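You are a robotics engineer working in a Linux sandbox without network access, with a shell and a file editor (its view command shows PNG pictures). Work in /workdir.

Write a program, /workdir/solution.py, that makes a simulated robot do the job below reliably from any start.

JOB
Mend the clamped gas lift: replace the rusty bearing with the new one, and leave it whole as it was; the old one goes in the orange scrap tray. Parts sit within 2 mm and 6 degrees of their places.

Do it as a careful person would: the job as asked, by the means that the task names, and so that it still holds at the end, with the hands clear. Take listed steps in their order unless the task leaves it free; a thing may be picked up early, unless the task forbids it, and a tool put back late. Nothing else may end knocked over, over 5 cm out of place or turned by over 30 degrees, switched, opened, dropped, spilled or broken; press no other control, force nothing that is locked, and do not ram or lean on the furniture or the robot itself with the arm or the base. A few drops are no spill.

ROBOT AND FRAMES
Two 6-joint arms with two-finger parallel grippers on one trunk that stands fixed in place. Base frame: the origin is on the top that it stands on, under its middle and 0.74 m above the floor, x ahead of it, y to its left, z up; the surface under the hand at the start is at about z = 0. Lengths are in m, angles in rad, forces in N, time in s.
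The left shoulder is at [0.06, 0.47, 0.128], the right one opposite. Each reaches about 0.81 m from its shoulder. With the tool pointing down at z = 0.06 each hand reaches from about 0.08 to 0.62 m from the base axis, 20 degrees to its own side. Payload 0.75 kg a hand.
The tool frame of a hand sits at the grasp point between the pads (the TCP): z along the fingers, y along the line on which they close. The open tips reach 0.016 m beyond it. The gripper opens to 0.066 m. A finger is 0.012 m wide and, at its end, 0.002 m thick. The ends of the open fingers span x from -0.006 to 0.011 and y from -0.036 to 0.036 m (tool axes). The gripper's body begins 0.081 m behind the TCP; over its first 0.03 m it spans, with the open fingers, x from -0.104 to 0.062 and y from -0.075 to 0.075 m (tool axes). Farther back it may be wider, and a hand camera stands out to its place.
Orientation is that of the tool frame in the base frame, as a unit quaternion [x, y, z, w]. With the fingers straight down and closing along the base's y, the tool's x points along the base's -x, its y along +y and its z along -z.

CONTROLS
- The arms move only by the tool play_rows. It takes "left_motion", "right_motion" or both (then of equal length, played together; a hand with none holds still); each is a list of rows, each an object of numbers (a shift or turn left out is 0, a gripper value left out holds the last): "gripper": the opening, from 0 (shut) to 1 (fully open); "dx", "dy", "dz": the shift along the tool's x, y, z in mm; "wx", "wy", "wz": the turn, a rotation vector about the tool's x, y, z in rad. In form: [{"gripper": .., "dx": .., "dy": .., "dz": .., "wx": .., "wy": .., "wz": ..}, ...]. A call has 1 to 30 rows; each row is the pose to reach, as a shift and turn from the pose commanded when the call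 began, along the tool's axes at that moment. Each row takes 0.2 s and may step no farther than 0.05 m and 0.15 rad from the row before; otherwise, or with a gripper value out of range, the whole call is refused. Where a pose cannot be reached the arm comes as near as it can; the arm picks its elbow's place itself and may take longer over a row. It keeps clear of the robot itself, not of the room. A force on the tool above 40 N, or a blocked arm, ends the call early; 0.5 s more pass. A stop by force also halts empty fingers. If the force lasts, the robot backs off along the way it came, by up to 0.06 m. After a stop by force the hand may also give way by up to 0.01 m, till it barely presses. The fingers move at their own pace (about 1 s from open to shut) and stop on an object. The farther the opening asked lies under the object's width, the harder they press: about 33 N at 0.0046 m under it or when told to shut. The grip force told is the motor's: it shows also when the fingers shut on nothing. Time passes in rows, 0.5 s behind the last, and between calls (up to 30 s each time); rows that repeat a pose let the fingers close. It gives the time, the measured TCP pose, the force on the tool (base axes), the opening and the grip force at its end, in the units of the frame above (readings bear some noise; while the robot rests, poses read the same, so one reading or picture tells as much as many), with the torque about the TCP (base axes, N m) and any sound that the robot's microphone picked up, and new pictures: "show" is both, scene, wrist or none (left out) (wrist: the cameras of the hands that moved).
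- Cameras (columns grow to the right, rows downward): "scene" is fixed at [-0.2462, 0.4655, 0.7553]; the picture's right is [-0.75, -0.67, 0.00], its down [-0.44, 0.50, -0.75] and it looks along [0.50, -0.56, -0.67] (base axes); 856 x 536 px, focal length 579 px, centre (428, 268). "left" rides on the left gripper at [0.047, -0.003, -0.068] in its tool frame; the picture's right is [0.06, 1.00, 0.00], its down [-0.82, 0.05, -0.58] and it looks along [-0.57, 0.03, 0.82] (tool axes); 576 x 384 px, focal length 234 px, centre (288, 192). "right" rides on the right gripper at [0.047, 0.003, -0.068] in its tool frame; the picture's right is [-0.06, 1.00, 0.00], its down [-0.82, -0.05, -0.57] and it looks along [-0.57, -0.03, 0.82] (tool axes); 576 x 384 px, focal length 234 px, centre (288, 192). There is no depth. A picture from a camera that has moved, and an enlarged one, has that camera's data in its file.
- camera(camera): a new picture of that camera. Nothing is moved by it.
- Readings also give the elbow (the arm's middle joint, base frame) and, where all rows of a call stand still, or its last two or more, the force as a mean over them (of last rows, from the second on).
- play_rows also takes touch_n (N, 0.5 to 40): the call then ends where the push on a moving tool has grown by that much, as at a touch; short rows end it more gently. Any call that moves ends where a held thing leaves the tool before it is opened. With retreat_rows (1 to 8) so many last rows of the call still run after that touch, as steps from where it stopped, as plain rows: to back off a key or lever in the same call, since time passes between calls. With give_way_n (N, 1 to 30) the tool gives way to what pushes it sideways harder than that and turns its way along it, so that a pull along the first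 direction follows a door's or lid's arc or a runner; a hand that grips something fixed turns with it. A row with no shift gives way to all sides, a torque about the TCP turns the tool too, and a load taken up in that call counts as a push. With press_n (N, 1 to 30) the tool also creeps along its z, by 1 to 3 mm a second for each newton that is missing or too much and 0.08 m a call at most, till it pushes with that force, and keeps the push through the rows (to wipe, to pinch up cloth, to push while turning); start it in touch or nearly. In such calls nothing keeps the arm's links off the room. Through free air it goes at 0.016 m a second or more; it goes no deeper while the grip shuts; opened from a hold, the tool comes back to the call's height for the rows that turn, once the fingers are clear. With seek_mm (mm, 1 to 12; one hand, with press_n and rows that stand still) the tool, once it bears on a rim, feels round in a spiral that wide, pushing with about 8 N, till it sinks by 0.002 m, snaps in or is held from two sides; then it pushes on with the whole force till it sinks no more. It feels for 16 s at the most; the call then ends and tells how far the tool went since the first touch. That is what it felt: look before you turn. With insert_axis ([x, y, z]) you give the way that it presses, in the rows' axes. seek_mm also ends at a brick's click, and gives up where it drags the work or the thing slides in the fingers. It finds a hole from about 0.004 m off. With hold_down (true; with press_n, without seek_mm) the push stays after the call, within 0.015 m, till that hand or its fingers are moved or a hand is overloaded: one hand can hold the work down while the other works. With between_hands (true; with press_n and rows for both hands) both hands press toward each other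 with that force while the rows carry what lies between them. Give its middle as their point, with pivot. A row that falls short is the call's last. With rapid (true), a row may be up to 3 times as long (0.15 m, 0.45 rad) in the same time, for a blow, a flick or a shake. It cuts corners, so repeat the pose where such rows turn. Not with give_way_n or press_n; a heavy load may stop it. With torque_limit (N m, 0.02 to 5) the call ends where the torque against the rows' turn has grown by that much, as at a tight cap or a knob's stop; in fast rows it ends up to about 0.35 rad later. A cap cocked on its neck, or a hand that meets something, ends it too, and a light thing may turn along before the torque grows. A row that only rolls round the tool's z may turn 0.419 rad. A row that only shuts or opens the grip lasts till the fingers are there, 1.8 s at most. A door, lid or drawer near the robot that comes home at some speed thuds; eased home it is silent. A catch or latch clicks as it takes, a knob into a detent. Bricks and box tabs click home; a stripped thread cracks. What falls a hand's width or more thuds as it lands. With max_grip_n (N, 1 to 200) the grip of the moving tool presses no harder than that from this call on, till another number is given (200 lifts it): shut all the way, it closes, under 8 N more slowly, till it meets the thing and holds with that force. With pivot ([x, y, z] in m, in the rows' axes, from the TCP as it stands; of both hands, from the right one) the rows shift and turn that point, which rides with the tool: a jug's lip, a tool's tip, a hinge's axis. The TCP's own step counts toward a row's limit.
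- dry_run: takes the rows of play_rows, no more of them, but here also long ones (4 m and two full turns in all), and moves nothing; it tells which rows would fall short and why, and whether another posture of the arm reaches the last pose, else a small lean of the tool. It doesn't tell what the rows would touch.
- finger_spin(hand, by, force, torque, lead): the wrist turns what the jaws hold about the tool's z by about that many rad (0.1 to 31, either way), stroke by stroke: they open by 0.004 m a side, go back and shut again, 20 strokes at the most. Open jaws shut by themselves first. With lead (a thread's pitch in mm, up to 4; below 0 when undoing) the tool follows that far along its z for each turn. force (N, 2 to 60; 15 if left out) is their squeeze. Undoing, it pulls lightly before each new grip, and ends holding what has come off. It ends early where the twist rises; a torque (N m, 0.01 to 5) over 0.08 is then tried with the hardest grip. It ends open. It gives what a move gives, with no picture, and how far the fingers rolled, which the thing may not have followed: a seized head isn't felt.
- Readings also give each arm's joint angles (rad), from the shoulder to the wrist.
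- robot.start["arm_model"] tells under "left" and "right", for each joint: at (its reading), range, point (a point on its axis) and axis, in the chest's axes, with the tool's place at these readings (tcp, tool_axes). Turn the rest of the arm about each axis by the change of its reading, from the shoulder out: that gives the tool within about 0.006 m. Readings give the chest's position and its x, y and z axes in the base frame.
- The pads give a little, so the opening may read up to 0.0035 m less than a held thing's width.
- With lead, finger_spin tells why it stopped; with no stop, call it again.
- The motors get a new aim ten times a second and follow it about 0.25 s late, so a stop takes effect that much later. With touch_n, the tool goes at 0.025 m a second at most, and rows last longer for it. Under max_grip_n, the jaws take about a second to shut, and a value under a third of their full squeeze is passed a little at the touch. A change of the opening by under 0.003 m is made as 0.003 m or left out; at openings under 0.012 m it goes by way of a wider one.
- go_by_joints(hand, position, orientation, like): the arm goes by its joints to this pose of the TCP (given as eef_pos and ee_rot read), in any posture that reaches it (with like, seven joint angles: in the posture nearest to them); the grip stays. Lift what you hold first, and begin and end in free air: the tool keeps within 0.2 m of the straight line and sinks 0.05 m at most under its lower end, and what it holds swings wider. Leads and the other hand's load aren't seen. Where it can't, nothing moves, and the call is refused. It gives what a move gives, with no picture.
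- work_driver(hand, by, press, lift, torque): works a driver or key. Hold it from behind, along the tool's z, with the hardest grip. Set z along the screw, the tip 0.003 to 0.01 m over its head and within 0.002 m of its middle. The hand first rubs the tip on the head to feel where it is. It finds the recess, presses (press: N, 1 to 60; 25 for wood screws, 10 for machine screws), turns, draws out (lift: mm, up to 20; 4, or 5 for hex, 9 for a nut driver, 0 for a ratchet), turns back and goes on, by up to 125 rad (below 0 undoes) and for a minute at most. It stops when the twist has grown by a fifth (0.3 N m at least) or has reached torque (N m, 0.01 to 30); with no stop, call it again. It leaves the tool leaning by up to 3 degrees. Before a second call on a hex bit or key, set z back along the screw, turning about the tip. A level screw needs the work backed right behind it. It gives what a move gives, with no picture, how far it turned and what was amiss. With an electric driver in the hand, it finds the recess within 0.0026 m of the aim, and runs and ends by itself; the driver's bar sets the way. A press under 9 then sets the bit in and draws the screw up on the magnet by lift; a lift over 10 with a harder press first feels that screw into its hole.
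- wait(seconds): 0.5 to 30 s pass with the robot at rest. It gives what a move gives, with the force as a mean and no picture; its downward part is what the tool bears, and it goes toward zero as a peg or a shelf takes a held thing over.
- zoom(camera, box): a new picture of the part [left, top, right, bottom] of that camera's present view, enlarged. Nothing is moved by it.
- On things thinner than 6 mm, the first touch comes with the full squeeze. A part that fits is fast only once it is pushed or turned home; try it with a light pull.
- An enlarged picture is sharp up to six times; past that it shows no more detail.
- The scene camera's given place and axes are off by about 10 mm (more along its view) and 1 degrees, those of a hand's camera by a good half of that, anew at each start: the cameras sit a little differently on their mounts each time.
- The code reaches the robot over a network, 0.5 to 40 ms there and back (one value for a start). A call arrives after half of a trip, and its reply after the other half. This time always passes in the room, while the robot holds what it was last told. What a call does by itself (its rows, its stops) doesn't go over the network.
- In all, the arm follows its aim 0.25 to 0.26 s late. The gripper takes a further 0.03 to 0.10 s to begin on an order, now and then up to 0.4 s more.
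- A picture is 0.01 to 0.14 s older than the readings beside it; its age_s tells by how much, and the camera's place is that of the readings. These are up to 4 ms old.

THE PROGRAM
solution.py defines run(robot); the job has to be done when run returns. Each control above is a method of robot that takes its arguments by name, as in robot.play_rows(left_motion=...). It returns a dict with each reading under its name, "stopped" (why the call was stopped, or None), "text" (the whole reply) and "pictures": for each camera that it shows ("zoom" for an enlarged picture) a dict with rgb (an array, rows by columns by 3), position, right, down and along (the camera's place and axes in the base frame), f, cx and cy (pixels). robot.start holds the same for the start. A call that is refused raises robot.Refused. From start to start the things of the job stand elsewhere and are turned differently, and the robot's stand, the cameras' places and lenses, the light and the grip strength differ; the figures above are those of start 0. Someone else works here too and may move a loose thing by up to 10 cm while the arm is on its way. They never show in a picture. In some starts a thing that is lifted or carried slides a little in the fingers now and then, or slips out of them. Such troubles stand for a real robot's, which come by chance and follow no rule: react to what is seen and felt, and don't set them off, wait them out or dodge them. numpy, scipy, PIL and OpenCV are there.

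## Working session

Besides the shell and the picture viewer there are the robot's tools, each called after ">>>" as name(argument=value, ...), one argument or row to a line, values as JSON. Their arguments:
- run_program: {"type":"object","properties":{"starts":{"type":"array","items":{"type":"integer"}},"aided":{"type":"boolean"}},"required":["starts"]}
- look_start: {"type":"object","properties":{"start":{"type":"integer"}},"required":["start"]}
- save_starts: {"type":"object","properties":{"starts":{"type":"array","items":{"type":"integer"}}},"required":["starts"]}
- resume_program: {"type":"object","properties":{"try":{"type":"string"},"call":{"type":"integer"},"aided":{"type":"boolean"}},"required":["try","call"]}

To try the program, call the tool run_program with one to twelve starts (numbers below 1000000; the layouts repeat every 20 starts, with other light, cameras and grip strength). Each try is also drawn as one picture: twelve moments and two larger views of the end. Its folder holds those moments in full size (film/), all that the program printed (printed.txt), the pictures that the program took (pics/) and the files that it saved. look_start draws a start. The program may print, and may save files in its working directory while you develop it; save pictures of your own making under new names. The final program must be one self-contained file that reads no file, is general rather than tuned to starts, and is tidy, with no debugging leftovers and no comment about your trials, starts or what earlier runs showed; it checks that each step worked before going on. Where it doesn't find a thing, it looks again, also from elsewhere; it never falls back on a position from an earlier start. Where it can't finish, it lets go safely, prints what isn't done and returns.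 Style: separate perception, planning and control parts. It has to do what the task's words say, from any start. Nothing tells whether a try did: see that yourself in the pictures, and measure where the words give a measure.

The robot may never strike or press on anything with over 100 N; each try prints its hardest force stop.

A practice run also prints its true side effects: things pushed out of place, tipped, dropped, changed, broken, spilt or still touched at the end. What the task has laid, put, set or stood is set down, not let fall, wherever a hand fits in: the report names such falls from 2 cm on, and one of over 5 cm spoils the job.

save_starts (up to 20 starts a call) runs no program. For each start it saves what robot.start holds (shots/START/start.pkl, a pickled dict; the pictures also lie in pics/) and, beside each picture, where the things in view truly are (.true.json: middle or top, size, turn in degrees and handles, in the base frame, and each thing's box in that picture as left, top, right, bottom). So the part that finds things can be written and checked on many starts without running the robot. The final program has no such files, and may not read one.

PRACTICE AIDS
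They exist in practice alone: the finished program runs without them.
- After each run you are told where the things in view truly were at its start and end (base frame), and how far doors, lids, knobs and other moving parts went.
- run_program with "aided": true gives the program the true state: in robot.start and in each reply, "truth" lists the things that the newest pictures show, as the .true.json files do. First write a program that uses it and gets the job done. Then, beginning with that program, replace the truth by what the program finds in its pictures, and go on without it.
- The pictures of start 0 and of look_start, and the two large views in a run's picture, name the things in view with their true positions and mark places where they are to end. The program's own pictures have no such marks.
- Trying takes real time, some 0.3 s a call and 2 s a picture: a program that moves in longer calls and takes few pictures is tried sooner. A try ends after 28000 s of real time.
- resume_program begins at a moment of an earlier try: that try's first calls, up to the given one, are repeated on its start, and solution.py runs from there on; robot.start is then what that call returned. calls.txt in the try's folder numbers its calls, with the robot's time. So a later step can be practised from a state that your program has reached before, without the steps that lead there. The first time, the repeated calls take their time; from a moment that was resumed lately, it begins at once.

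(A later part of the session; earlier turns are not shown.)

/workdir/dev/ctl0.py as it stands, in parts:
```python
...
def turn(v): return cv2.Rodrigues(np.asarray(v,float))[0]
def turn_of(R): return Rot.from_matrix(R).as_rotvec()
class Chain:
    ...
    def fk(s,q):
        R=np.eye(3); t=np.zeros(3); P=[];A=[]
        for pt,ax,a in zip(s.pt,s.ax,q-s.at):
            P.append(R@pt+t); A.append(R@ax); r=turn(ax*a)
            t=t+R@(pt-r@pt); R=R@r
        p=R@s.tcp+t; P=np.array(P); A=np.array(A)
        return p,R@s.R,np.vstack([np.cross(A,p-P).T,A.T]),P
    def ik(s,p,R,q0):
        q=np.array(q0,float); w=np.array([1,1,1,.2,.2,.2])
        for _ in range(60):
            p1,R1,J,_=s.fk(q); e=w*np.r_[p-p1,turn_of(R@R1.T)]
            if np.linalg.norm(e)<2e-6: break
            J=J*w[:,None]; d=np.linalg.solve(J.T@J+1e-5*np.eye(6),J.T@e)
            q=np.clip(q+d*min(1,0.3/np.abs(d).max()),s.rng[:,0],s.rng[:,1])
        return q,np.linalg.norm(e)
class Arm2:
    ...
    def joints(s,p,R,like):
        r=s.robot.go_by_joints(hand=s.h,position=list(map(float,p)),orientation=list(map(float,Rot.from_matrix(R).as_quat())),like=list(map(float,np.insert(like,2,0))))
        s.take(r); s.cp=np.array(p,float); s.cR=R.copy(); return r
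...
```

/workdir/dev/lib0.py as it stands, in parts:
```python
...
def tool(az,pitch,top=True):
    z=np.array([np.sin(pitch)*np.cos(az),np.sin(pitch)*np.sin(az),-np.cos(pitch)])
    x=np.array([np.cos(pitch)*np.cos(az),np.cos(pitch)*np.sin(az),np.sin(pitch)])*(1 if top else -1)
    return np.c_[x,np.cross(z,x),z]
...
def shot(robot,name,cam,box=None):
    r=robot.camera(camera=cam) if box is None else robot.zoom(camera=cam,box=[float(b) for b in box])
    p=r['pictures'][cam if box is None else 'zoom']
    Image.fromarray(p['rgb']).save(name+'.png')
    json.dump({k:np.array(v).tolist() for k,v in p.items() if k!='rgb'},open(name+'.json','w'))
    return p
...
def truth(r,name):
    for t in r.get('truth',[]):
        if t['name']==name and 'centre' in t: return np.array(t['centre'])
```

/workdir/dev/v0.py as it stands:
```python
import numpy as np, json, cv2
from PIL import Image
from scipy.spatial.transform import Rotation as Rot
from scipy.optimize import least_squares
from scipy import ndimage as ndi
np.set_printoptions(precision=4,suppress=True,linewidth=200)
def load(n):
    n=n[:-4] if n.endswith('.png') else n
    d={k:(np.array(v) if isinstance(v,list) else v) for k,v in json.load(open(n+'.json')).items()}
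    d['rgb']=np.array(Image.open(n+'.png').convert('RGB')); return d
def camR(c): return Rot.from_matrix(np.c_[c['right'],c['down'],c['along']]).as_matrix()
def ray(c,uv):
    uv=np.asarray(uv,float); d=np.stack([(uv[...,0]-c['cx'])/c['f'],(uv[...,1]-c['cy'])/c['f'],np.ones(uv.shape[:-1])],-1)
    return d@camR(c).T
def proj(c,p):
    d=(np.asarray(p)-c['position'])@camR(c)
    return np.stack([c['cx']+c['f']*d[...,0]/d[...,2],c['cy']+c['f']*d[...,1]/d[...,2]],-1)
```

View /tmp/m1.png

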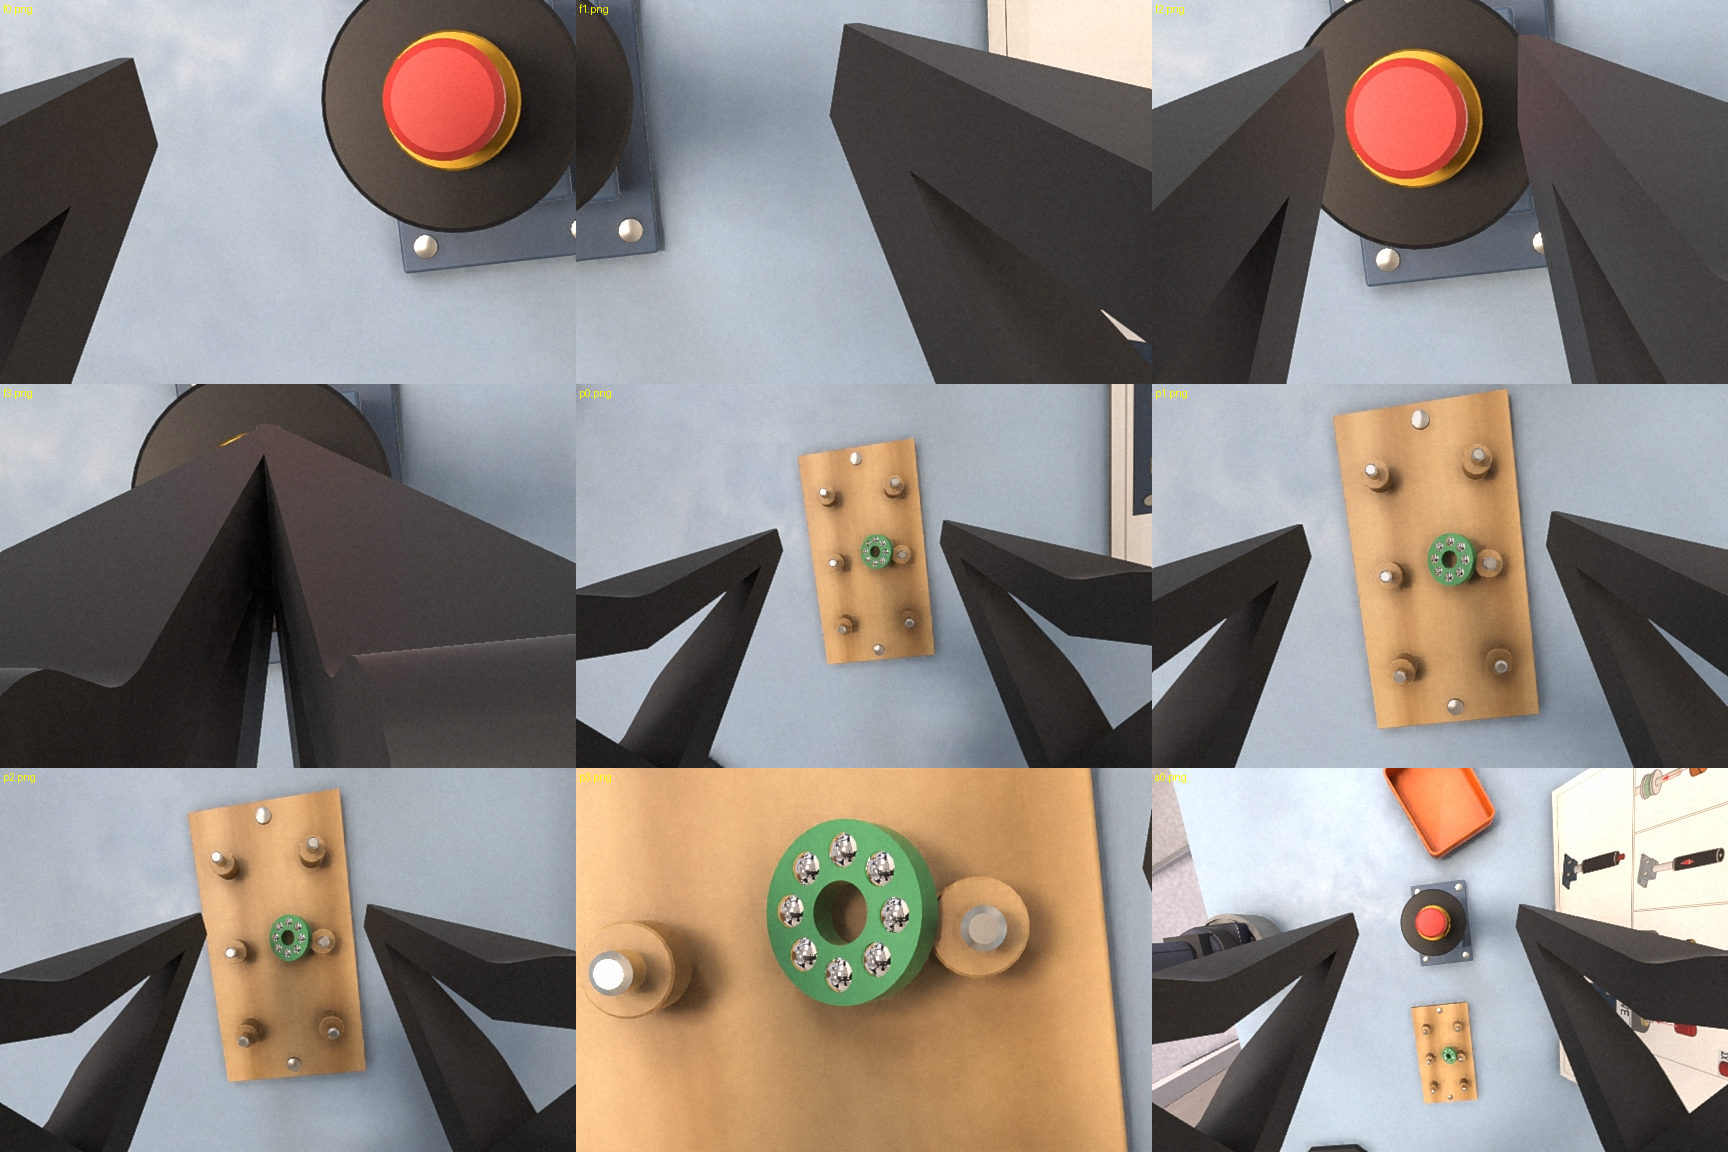

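View /tmp/m2.png

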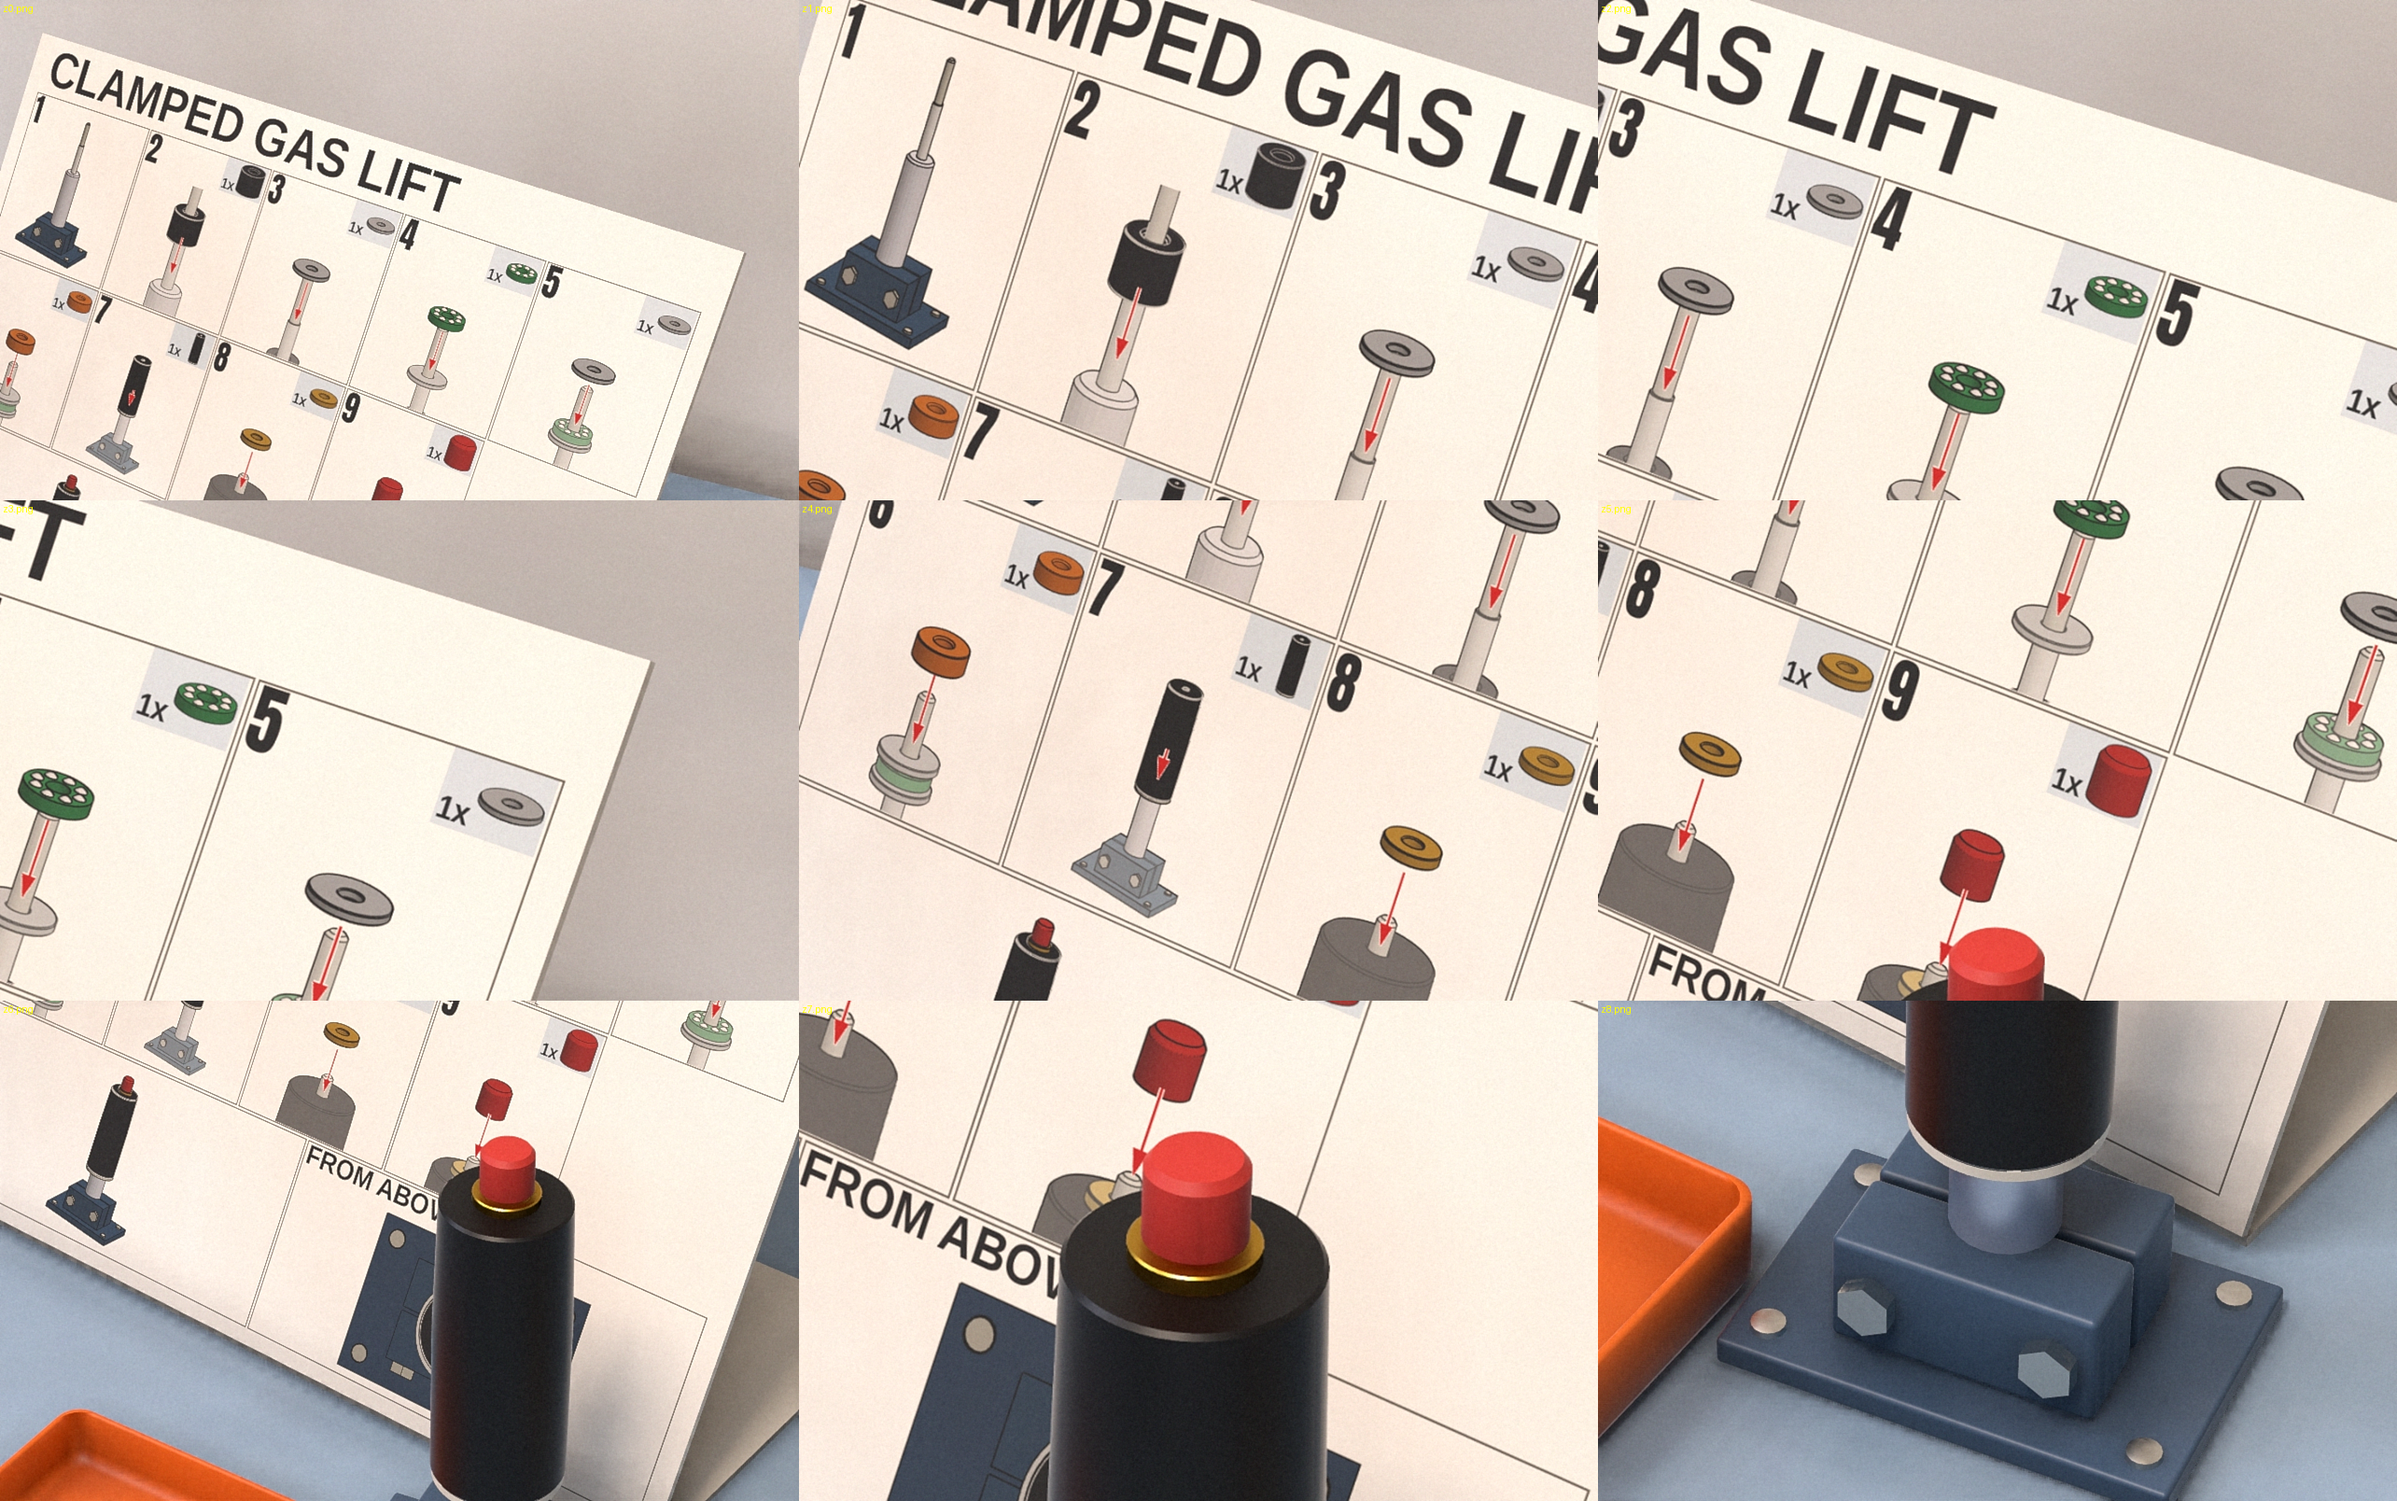

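View /tmp/m3.png

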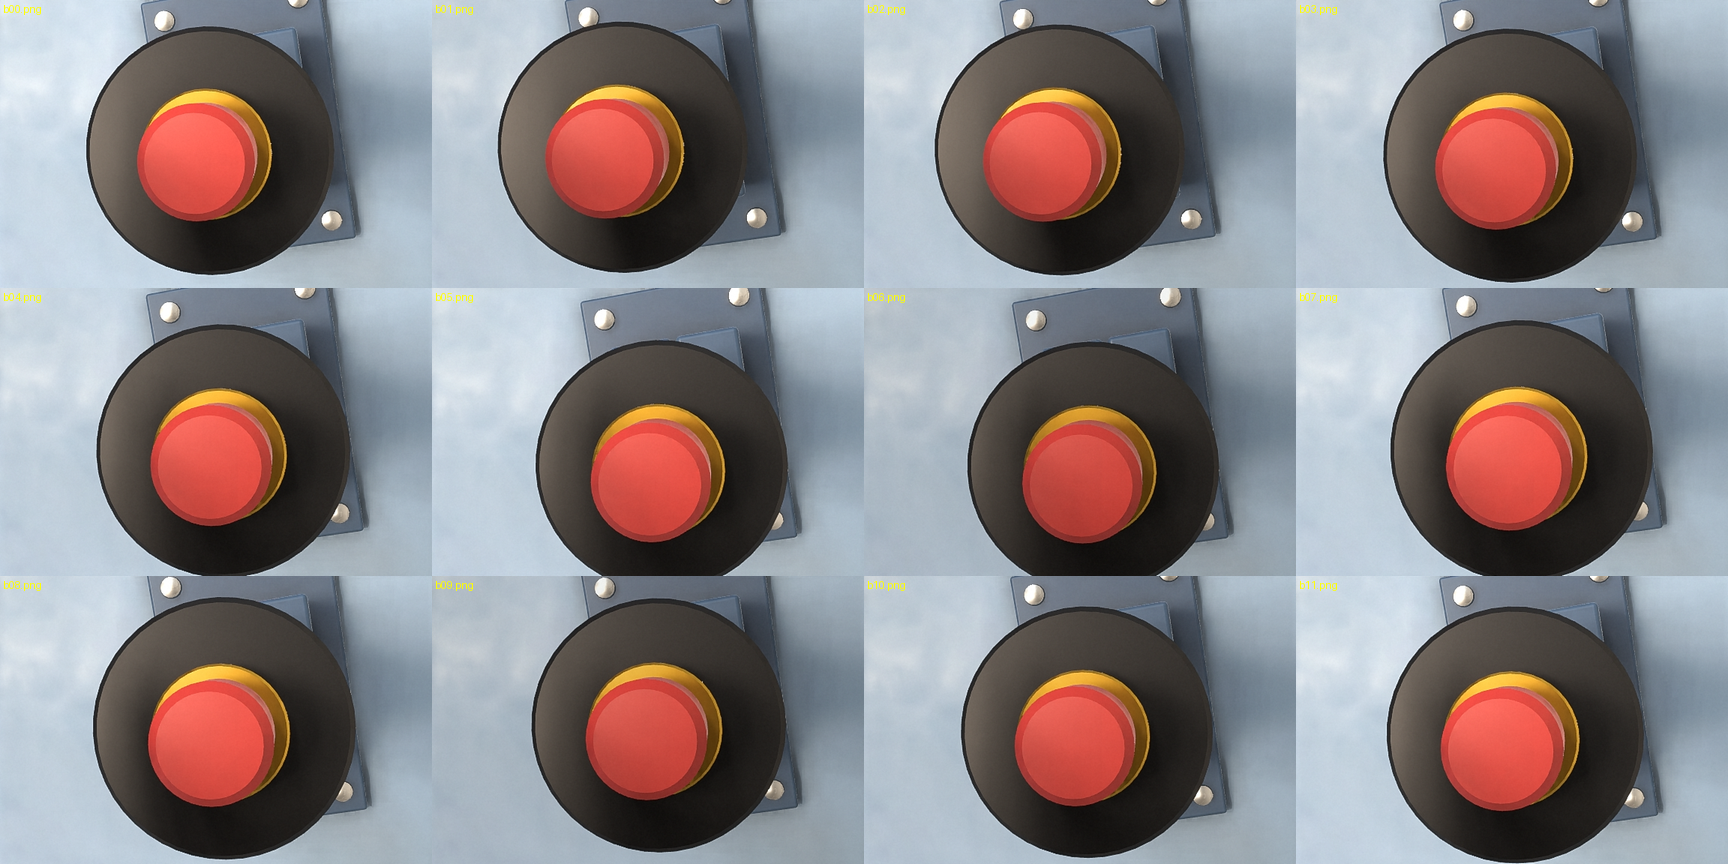

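```bash
cd /workdir/dev; ls /tmp/pe*.pkl; cat e4.py; python3 a5.py | head -50; python3 - <<'E'
import pickle
s=pickle.load(open('/workdir/shots/2/start.pkl','rb'))
for k,v in s.items():
    if k not in('pictures','text','truth'): print(k,v)
print({k:v for k,v in s['pictures']['right'].items() if k!='rgb'})
E
```

```text
/tmp/pe2.pkl
/tmp/pe3.pkl
/tmp/pe4.pkl
def run(robot):
    L=truth(robot.start,'retaining cap'); L[2]=0
    log=[]; k=0
    for h,sy in (('right',-.47),('left',.47)):
        A=Arm(robot,h); C=Chain(robot.start['arm_model'][h],np.array(robot.start['chest position']))
        sg=1 if h=='right' else -1
        if h=='right':
            T=[(L+[0,0,.33],20,45),(L+[0,0,.28],20,30),(L+[0,-.07,.28],20,30),(L+[0,-.07,.20],20,30),(L+[0,-.12,.20],50,30),(L+[-.02,-.2,.2],20,30),(L+[-.02,-.2,.08],20,30),(L+[-.02,-.2,.08],60,30),(L+[-.02,-.2,.08],-30,30),(L+[-.04,-.26,.08],20,30),(L+[0,-.16,.08],20,30),(L+[-.08,-.16,.12],20,15),(L+[-.08,-.06,.28],20,30),(L+[0.05,-.3,.15],20,45)]
        else:
            T=[(L+[0,0,.28],20,30),(L+[0,.08,.28],20,30),(L+[0,.1,.17],20,30),(L+[-.08,.1,.17],20,50),(L+[-.05,.2,.1],20,30),(L+[0,.3,.1],20,30)]
        for p,psi,pit in T:
            az=np.arctan2(p[1]-sy,p[0]-.06)
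            R=tool(az+sg*np.radians(psi),np.radians(pit))
            q,e=C.ik(p,R,[sg*az,.2,0,1.2,.2*np.sign(psi),1.1,2.6*np.sign(psi)])
            if e>1e-3: print('skip',p); continue
            A.joints(p,R,like=q)
            u=np.array([1,1,0,-1,1,1,1])*np.array([.012,.03,0,.028,.014,.014,.014])
            rec=[]
            for s in (1,-1,1,0):
                pc,Rc,_,_=C.fk(q+s*u); A.cmd(pc,Rc,n=4)
                rec.append((q+s*u,{k:v for k,v in A.r.items() if k!='pictures'}))
            if h=='right': shot(robot,f'v{k:02d}',h)
            log.append((h,k,q,rec)); k+=1
        A.joints([.3,sy,.33],A.R)
    pickle.dump((log,robot.start['arm_model'],L),open('log.pkl','wb'))
2 0 170 res 0.17 rot [ 1.45  3.24 -1.54] tool [1.39 1.23 3.4 ] dcam [ 7.9 -0.5  2.9] dtcp [3.6 1.7 3.4]
2 1 189 res 0.11 rot [ 0.92  3.09 -1.93] tool [1.87 0.71 3.17] dcam [7.7 1.8 1.2] dtcp [2.9 3.3 1.3]
2 2 194 res 0.17 rot [ 1.43  2.98 -1.96] tool [1.85 1.01 3.22] dcam [ 7.4 -0.1  0.9] dtcp [2.9 2.2 1. ]
2 3 153 res 0.09 rot [ 0.84  2.86 -2.6 ] tool [1.34 0.45 3.69] dcam [7.8 4.3 0.4] dtcp [3.4 5.7 0.5]
2 4 160 res 0.11 rot [ 1.01  2.62 -2.48] tool [0.71 1.83 3.19] dcam [5.8 5.7 2.8] dtcp [1.7 7.3 2.8]
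2 5 143 res 0.09 rot [ 1.15  2.93 -2.37] tool [1.59 0.23 3.6 ] dcam [8.8 5.3 0.5] dtcp [4.3 7.2 0.7]
2 6 80 res 0.04 rot [ 1.56  2.41 -3.41] tool [0.74 0.79 4.33] dcam [9.3 1.4 0.7] dtcp [5.5 4.  0.7]
2 7 96 res 0.06 rot [ 1.22  2.02 -3.45] tool [-0.5   1.96  3.66] dcam [6.2 6.3 3. ] dtcp [2.9 8.1 2.9]
2 8 114 res 0.08 rot [ 1.61  2.37 -3.77] tool [ 0.26 -1.6   4.45] dcam [ 9.2 -8.3 -3.9] dtcp [ 5.8 -5.5 -3.5]
2 9 70 res 0.03 rot [ 1.98  1.92 -3.2 ] tool [0.64 1.11 4.02] dcam [8.2 2.1 1. ] dtcp [5.2 5.3 1. ]
2 10 107 res 0.12 rot [ 0.85  2.96 -3.25] tool [1.11 0.04 4.34] dcam [11.1  3.1 -0.7] dtcp [ 6.5  4.6 -0.5]
2 11 73 res 0.04 rot [ 0.93  2.63 -3.19] tool [1.82 0.83 3.73] dcam [ 6.4  1.7 -0.3] dtcp [ 1.3  3.3 -0.5]
2 12 196 res 0.15 rot [ 0.85  2.9  -1.93] tool [1.57 1.04 3.06] dcam [4.9 1.4 1.7] dtcp [0.5 2.7 1.8]
2 13 158 res 0.10 rot [ 3.24  3.09 -2.62] tool [1.36 0.28 5.  ] dcam [16.8 -2.5  0.3] dtcp [13.   1.8  0.7]
3 0 173 res 0.19 rot [-1.24  0.41  3.09] tool [ 2.28 -1.35 -2.06] dcam [  8.7 -10.5  -1.5] dtcp [  7.4 -12.4  -1.8]
3 1 196 res 0.13 rot [-1.61  1.25  3.19] tool [ 2.41 -1.81 -2.3 ] dcam [ 9.3 -9.1  0.5] dtcp [  8.  -11.7   0.9]
3 2 189 res 0.19 rot [-1.07  1.12  3.09] tool [ 2.24 -1.31 -2.28] dcam [  6.5 -11.3   0.6] dtcp [  5.3 -13.1   0.8]
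3 3 156 res 0.11 rot [-1.79  1.37  2.95] tool [ 2.27 -2.07 -2.09] dcam [ 7.  -6.5 -0.7] dtcp [ 5.4 -9.4 -0.3]
3 4 159 res 0.10 rot [-0.56  1.52  3.28] tool [ 3.01 -0.21 -2.07] dcam [ 7.8 -7.1  2.2] dtcp [ 6.2 -8.   2.3]
3 5 126 res 0.08 rot [-2.05  1.63  2.98] tool [ 2.18 -2.5  -2.17] dcam [ 5.2 -2.6 -0.8] dtcp [ 3.2 -5.9 -0.4]
3 6 89 res 0.05 rot [-0.61  1.61  2.76] tool [ 2.49 -1.14 -1.76] dcam [ 4.3 -7.6  0.8] dtcp [ 2.3 -8.8  1. ]
3 7 92 res 0.05 rot [0.7  1.41 2.93] tool [ 2.39  1.08 -2.04] dcam [ 6.2 -6.9  5.3] dtcp [ 4.6 -6.   5.2]
3 8 87 res 0.15 rot [-3.59  1.09  1.06] tool [-2.07 -2.27 -2.4 ] dcam [ 7.5 -7.9  0.1] dtcp [  6.  -13.2   0.3]
3 9 58 res 0.05 rot [-0.43  1.44  2.77] tool [ 2.35 -0.99 -1.85] dcam [ 3.2 -6.   0.4] dtcp [ 1.4 -6.9  0.6]
3 10 102 res 0.11 rot [-1.45  1.77  2.77] tool [ 2.41 -1.96 -1.8 ] dcam [ 5.6 -5.7  0.1] dtcp [ 3.4 -8.   0.4]
3 11 75 res 0.05 rot [-1.46  1.93  2.58] tool [ 2.29 -1.72 -2.08] dcam [ 6.7 -9.6  1.8] dtcp [  5.4 -11.9   2.7]
3 12 194 res 0.11 rot [-1.54  0.74  3.09] tool [ 2.08 -1.6  -2.36] dcam [  7.1 -10.2  -0.1] dtcp [  6.6 -12.6   0.2]
3 13 134 res 0.14 rot [-0.24  1.89  3.2 ] tool [ 3.15 -1.43 -1.37] dcam [ 8.1 -2.8 -0.8] dtcp [ 4.7 -2.8 -1.1]
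4 0 162 res 0.20 rot [1.07 0.84 0.1 ] tool [0.82 0.91 0.61] dcam [-3.  -0.8 -7.7] dtcp [-4.2  0.7 -7.4]
4 1 175 res 0.09 rot [0.87 1.19 0.13] tool [1.23 0.65 0.5 ] dcam [-2.7 -2.4 -7.6] dtcp [-4.4 -1.1 -7.6]
4 2 201 res 0.14 rot [ 1.38  1.01 -0.05] tool [1.14 1.09 0.66] dcam [-3.7 -4.3 -7. ] dtcp [-5.1 -2.3 -7. ]
4 3 167 res 0.09 rot [ 0.73  0.97 -0.42] tool [0.79 0.48 0.9 ] dcam [-2.6 -0.7 -7.9] dtcp [-4.   0.4 -7.9]
4 4 170 res 0.10 rot [ 1.03  1.05 -0.44] tool [0.51 1.23 0.76] dcam [-1.5 -2.7 -7.1] dtcp [-3.1 -1.2 -7.2]
4 5 140 res 0.10 rot [ 0.44  0.92 -0.33] tool [0.73 0.01 0.78] dcam [-2.8  3.4 -8.3] dtcp [-4.2  4.1 -8.2]
4 6 94 res 0.05 rot [ 1.01  0.71 -1.01] tool [0.45 0.63 1.39] dcam [-1.9 -2.1 -8. ] dtcp [-3.  -0.5 -8. ]
4 7 96 res 0.05 rot [ 1.12  0.5  -0.99] tool [-0.32  1.24  0.93] dcam [-1.4 -3.1 -6.5] dtcp [-2.2 -1.4 -6.6]
4 8 104 res 0.07 rot [ 0.83  1.01 -0.91] tool [ 0.49 -0.77  1.3 ] dcam [ -1.2  -1.8 -10.4] dtcp [ -2.7  -0.5 -10.2]
4 9 65 res 0.03 rot [ 1.12  0.35 -0.92] tool [0.32 0.78 1.23] dcam [-2.6 -1.  -8.1] dtcp [-3.2  0.7 -8.1]
4 10 97 res 0.13 rot [ 0.39  1.23 -0.93] tool [ 0.69 -0.1   1.44] dcam [-0.7 -0.6 -9.1] dtcp [-2.5  0.1 -9. ]
4 11 75 res 0.04 rot [ 1.12  1.25 -0.64] tool [1.26 0.85 0.95] dcam [-3.7 -5.5 -7. ] dtcp [-5.7 -3.9 -7.4]
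4 12 199 res 0.11 rot [0.95 1.08 0.04] tool [1.02 0.87 0.5 ] dcam [-3.9 -3.6 -7.5] dtcp [-5.4 -2.2 -7.6]
4 13 143 res 0.21 rot [ 0.87  0.33 -0.69] tool [0.15 0.36 1.09] dcam [ 1.2  2.1 -6.9] dtcp [ 0.9  3.3 -6.7]
stopped None
t 0.0
left_eef_pos [0.3006, 0.4697, 0.325]
left_ee_rot [0.0, 1.0, 0.001, -0.005]
left_ft_force [0.4, -0.8, -0.1]
left_torque [0.0, 0.04, 0.04]
left_grip_width 0.066
left_grip_force 0.1
left_joint angles [0.003, -0.333, 0.0, 1.587, -0.002, 1.901, 0.002]
left_elbow [0.0178, 0.4701, 0.431]
right_eef_pos [0.3006, -0.4704, 0.3252]
right_ee_rot [-0.001, 1.0, -0.002, -0.005]
right_ft_force [0.3, 0.3, 0.3]
right_torque [-0.02, 0.0, -0.04]
right_grip_width 0.066
right_grip_force 0.0
right_joint angles [0.002, -0.333, 0.0, 1.587, -0.003, 1.901, -0.003]
right_elbow [0.0178, -0.4701, 0.4309]
chest position [0.0001, 0.0, 0.1279]
chest axes [[1.0, 0.0, 0.0], [0.0, 1.0, 0.0], [0.0, 0.0, 1.0]]
arm_model {'left': {'at': [0.00279, -0.33388, 0.0, 1.58668, -0.00209, 1.90014, 0.00157], 'range': [[-3.05433, 3.05433], [-1.81514, 1.22173], [0.0, 0.0], [0.03491, 3.10669], [-3.05433, 3.05433], [-1.8326, 2.19911], [-3.05433, 3.05433]], 'point': [[0.06, 0.47, -0.048], [0.06, 0.47, 0.0], [0.06, 0.47, 0.0], [0.018, 0.4701, 0.303], [0.2079, 0.4696, 0.3655], [0.3029, 0.4693, 0.3968], [0.3017, 0.4695, 0.292]], 'axis': [[0.0, 0.0, -1.0], [0.0028, 1.0, 0.0], [0.0, 0.0, 0.0], [0.0028, 1.0, 0.0], [-0.9499, 0.0026, -0.3126], [0.0021, 1.0, 0.002], [0.0114, -0.0021, 0.9999]], 'slides': [False, False, False, False, False, False, False], 'tcp': [0.3007, 0.4697, 0.197], 'tool_axes': [[-0.9999, -0.0003, 0.0106], [-0.0003, 1.0, 0.0021], [-0.0106, 0.0021, -0.9999]]}, 'right': {'at': [0.00105, -0.33371, 0.0, 1.58598, -0.00314, 1.90136, -0.00314], 'range': [[-3.05433, 3.05433], [-1.81514, 1.22173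], [0.0, 0.0], [0.03491, 3.10669], [-3.05433, 3.05433], [-1.8326, 2.19911], [-3.05433, 3.05433]], 'point': [[0.06, -0.47, -0.048], [0.06, -0.47, 0.0], [0.06, -0.47, 0.0], [0.018, -0.47, 0.303], [0.2079, -0.4699, 0.3656], [0.3029, -0.4698, 0.3969], [0.3016, -0.4701, 0.2922]], 'axis': [[0.0, 0.0, 1.0], [-0.001, 1.0, 0.0], [0.0, 0.0, 0.0], [-0.001, 1.0, 0.0], [0.9497, 0.0009, 0.3132], [0.0, 1.0, -0.0029], [-0.012, -0.0029, -0.9999]], 'slides': [False, False, False, False, False, False, False], 'tcp': [0.3006, -0.4703, 0.1972], 'tool_axes': [[-0.9999, -0.0023, 0.0112], [-0.0023, 1.0, -0.0029], [-0.0112, -0.0029, -0.9999]]}}
{'position': array([ 0.2543, -0.4679,  0.3936]), 'right': array([ 0.057 ,  0.9983, -0.0046]), 'down': array([ 0.824 , -0.0445,  0.5649]), 'along': array([ 0.5637, -0.036 , -0.8251]), 'f': 233.9, 'cx': 288.0, 'cy': 192.0, 'age_s': 0.038}
```

```bash
cd /workdir/dev; cat > a6.py <<'E'
exec(open('lib0.py').read()); exec(open('ctl0.py').read())
from scipy.optimize import least_squares
for st in (2,3,4):
    out,am=pickle.load(open(f'/tmp/pe{st}.pkl','rb'))
    C=Chain(am['right'],np.array([0,0,.128]))
    D=[]
    for x,q,p0,R0,tcp,Rt in out:
        q,_=C.ik(tcp,Rt,np.array(q)[C.k]); p,R,J,P=C.fk(q)
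        lever=np.array([J[2,i] for i in range(6)])
        D.append((q,p0+x[3:],turn(x[:3])@R0,Rt.T@(p0-tcp),Rt.T@R0,lever))
    for mode in (0,1):
      def res(u):
        r=[]
        for q,pt,Rt_,cp,cR,lever in D:
            p,R,_,_=C.fk(q+u[:6]+mode*u[15:21]*lever)
            pc=p+R@(cp+u[6:9])+u[12:15]; Rc=R@turn(u[9:12])@cR
            e=turn_of(Rt_@Rc.T)
            r.append(np.r_[(pt-pc+np.cross(e,Rc[:,2]*.15))*1000,np.degrees(e)*3])
        return np.r_[np.ravel(r),u[:6]/.03*.5,u[6:9]/.004*.5,u[9:12]/.008*.5,u[12:15]/.002*.5,u[15:]/.05*.5]
      s=least_squares(res,np.zeros(21),loss='soft_l1'); u=s.x; r=s.fun[:84].reshape(-1,6)
      print(st,mode,'dq deg',np.degrees(u[:6]).round(2),'mount',(u[6:9]*1000).round(1),np.degrees(u[9:12]).round(2),'base',(u[12:15]*1000).round(1),'flex',u[15:].round(3))
      print('  rms mm',np.sqrt((r[:,:3]**2).mean(0)).round(2),'deg',(np.sqrt((r[:,3:]**2).mean(0))/3).round(2))
    print(np.c_[r[:,:3],r[:,3:]/3].round(2))
E
python3 a6.py
```

```text
2 0 dq deg [-0.74 -0.35  0.14  2.37  0.34  1.65] mount [3.9 2.8 4.2] [ 0.18 -0.2   0.08] base [ 2.1 -0.6  0.1] flex [0. 0. 0. 0. 0. 0.]
  rms mm [0.82 0.81 0.87] deg [0.3  0.49 0.08]
2 1 dq deg [-0.69 -0.07 -0.    2.42  0.42  1.68] mount [3.8 2.7 4. ] [ 0.12 -0.14  0.08] base [ 2.3 -0.9  0.2] flex [ 0.     0.009 -0.004 -0.018  0.012 -0.   ]
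  rms mm [0.77 0.83 0.83] deg [0.3  0.47 0.08]
[[ 0.27 -1.28 -0.11  0.34 -0.08 -0.07]
 [ 0.33 -0.14 -0.13 -0.04  0.01 -0.  ]
 [ 0.52 -1.41 -0.1   0.25 -0.03 -0.01]
 [-0.16  1.42 -0.54 -0.34 -0.13 -0.01]
 [ 0.15  0.65 -0.27 -0.09  0.04 -0.02]
 [ 0.66  1.41  0.24 -0.59  0.23  0.03]
 [-0.53 -0.01  0.36  0.02 -0.06 -0.  ]
 [-0.48  0.23  0.14  0.14 -0.07 -0.09]
 [-0.08 -0.05  0.22  0.22  0.12  0.07]
 [-0.29  0.38  0.55  0.03 -0.35 -0.  ]
 [-0.43  0.39 -0.89 -0.54  0.47  0.24]
 [-0.33 -0.38  0.93  0.27 -0.02  0.08]
 [-0.45 -0.97  0.72  0.26 -0.29  0.01]
 [ 2.52 -0.35 -2.56  0.25  1.6  -0.11]]
3 0 dq deg [-0.49 -0.32  0.55  1.08  2.22 -3.  ] mount [-1.9  1.5 -3.8] [ 0.48 -0.2  -0.17] base [10.6  0.   0.9] flex [0. 0. 0. 0. 0. 0.]
  rms mm [0.72 0.91 0.46] deg [0.41 0.32 0.08]
3 1 dq deg [-0.5   0.27  0.11  1.08  2.34 -3.05] mount [-2.3  1.2 -3.8] [ 0.41 -0.17 -0.17] base [10.2 -0.4  1.5] flex [-0.     0.014 -0.012  0.008  0.021 -0.   ]
  rms mm [0.72 0.93 0.44] deg [0.37 0.31 0.08]
[[ 0.4  -1.2  -0.21  0.38  0.19 -0.06]
 [ 0.8  -0.01  0.1   0.07  0.22 -0.03]
 [-0.29 -1.56  0.55  0.55 -0.08 -0.07]
 [-0.09  1.27 -0.55 -0.27  0.06  0.02]
 [ 0.18  0.52 -0.67 -0.26  0.13 -0.1 ]
 [ 0.16  2.25  0.12 -0.77  0.01  0.04]
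 [-0.48 -0.19  0.31  0.27 -0.04  0.04]
 [-0.54 -0.03  0.29  0.05 -0.16 -0.06]
 [-0.2   0.1   0.43 -0.48  0.17  0.22]
 [ 0.08  0.27 -0.01  0.23 -0.3   0.  ]
 [-0.12  0.38 -0.25 -0.48  0.16  0.06]
 [-0.12 -0.31  0.47  0.31 -0.04  0.02]
 [-0.43 -0.93  0.16  0.25 -0.2  -0.06]
 [ 2.35 -0.08 -0.93 -0.13  1.01  0.14]]
4 0 dq deg [-0.36 -0.18  0.23  1.46 -0.04 -0.3 ] mount [-5.6 -3.5  8.2] [0.15 0.01 0.01] base [ 1.1 -1.3  1.1] flex [0. 0. 0. 0. 0. 0.]
  rms mm [0.23 0.76 0.4 ] deg [0.31 0.19 0.04]
4 1 dq deg [-0.33 -0.34  0.45  1.47 -0.03 -0.26] mount [-5.5 -3.4  7.9] [0.14 0.01 0.02] base [ 1.4 -1.2  0.6] flex [ 0.    -0.005  0.01  -0.008 -0.003 -0.   ]
  rms mm [0.22 0.74 0.4 ] deg [0.31 0.19 0.04]
[[-0.27 -0.12 -0.44  0.19 -0.22 -0.01]
 [ 0.33  0.18  0.03  0.05 -0.02  0.05]
 [-0.16 -1.32  0.52  0.42 -0.09 -0.07]
 [ 0.23  0.88 -0.25 -0.2  -0.1  -0.04]
 [ 0.32  0.11 -0.48 -0.08  0.18 -0.07]
 [-0.01  2.15 -0.3  -0.75  0.12 -0.  ]
 [-0.13 -0.16  0.11  0.08  0.04 -0.05]
 [ 0.08  0.02  0.4   0.12 -0.03 -0.05]
 [ 0.13 -0.27  0.24  0.19  0.01  0.05]
 [-0.14 -0.07  0.01  0.05 -0.15 -0.03]
 [-0.2   0.2  -0.86 -0.49  0.5   0.03]
 [-0.19 -0.36  0.47  0.32  0.1   0.04]
 [-0.21 -0.47  0.04  0.19 -0.17  0.03]
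 [ 0.34  0.03  0.38 -0.35  0.26  0.04]]
```

```bash
mkdir -p /workdir/src; cd /workdir; cat > dev/e6.py <<'E'
def run(robot):
    L=truth(robot.start,'retaining cap')
    for h,sy in (('right',-.47),('left',.47)):
        A=Arm2(robot,h); sg=1 if h=='right' else -1
        p=np.array([.33,sy,.2]); az=0
        R=tool(az+sg*np.radians(20),np.radians(30))
        q,_=A.C.ik(p,R,[sg*az,.2,1.2,.2*sg,1.1,2.6*sg]); A.joints(p,R,q)
        for i,g in enumerate((1,.75,.55,.42,.28,.55)):
            r=robot.play_rows(**{h+'_motion':[{'gripper':g}]*2}); print(h,g,r[h+'_grip_width'],r['t'])
            shot(robot,f'{h}{i}',h,[168,90,408,250])
            json.dump({k:v for k,v in r.items() if k.startswith(h)},open(f'{h}{i}_r.json','w'),default=lambda a:a.tolist())
    print(r['text'])
E
cat dev/lib0.py dev/ctl0.py dev/e6.py > solution.py
```

```text
(no output)
```

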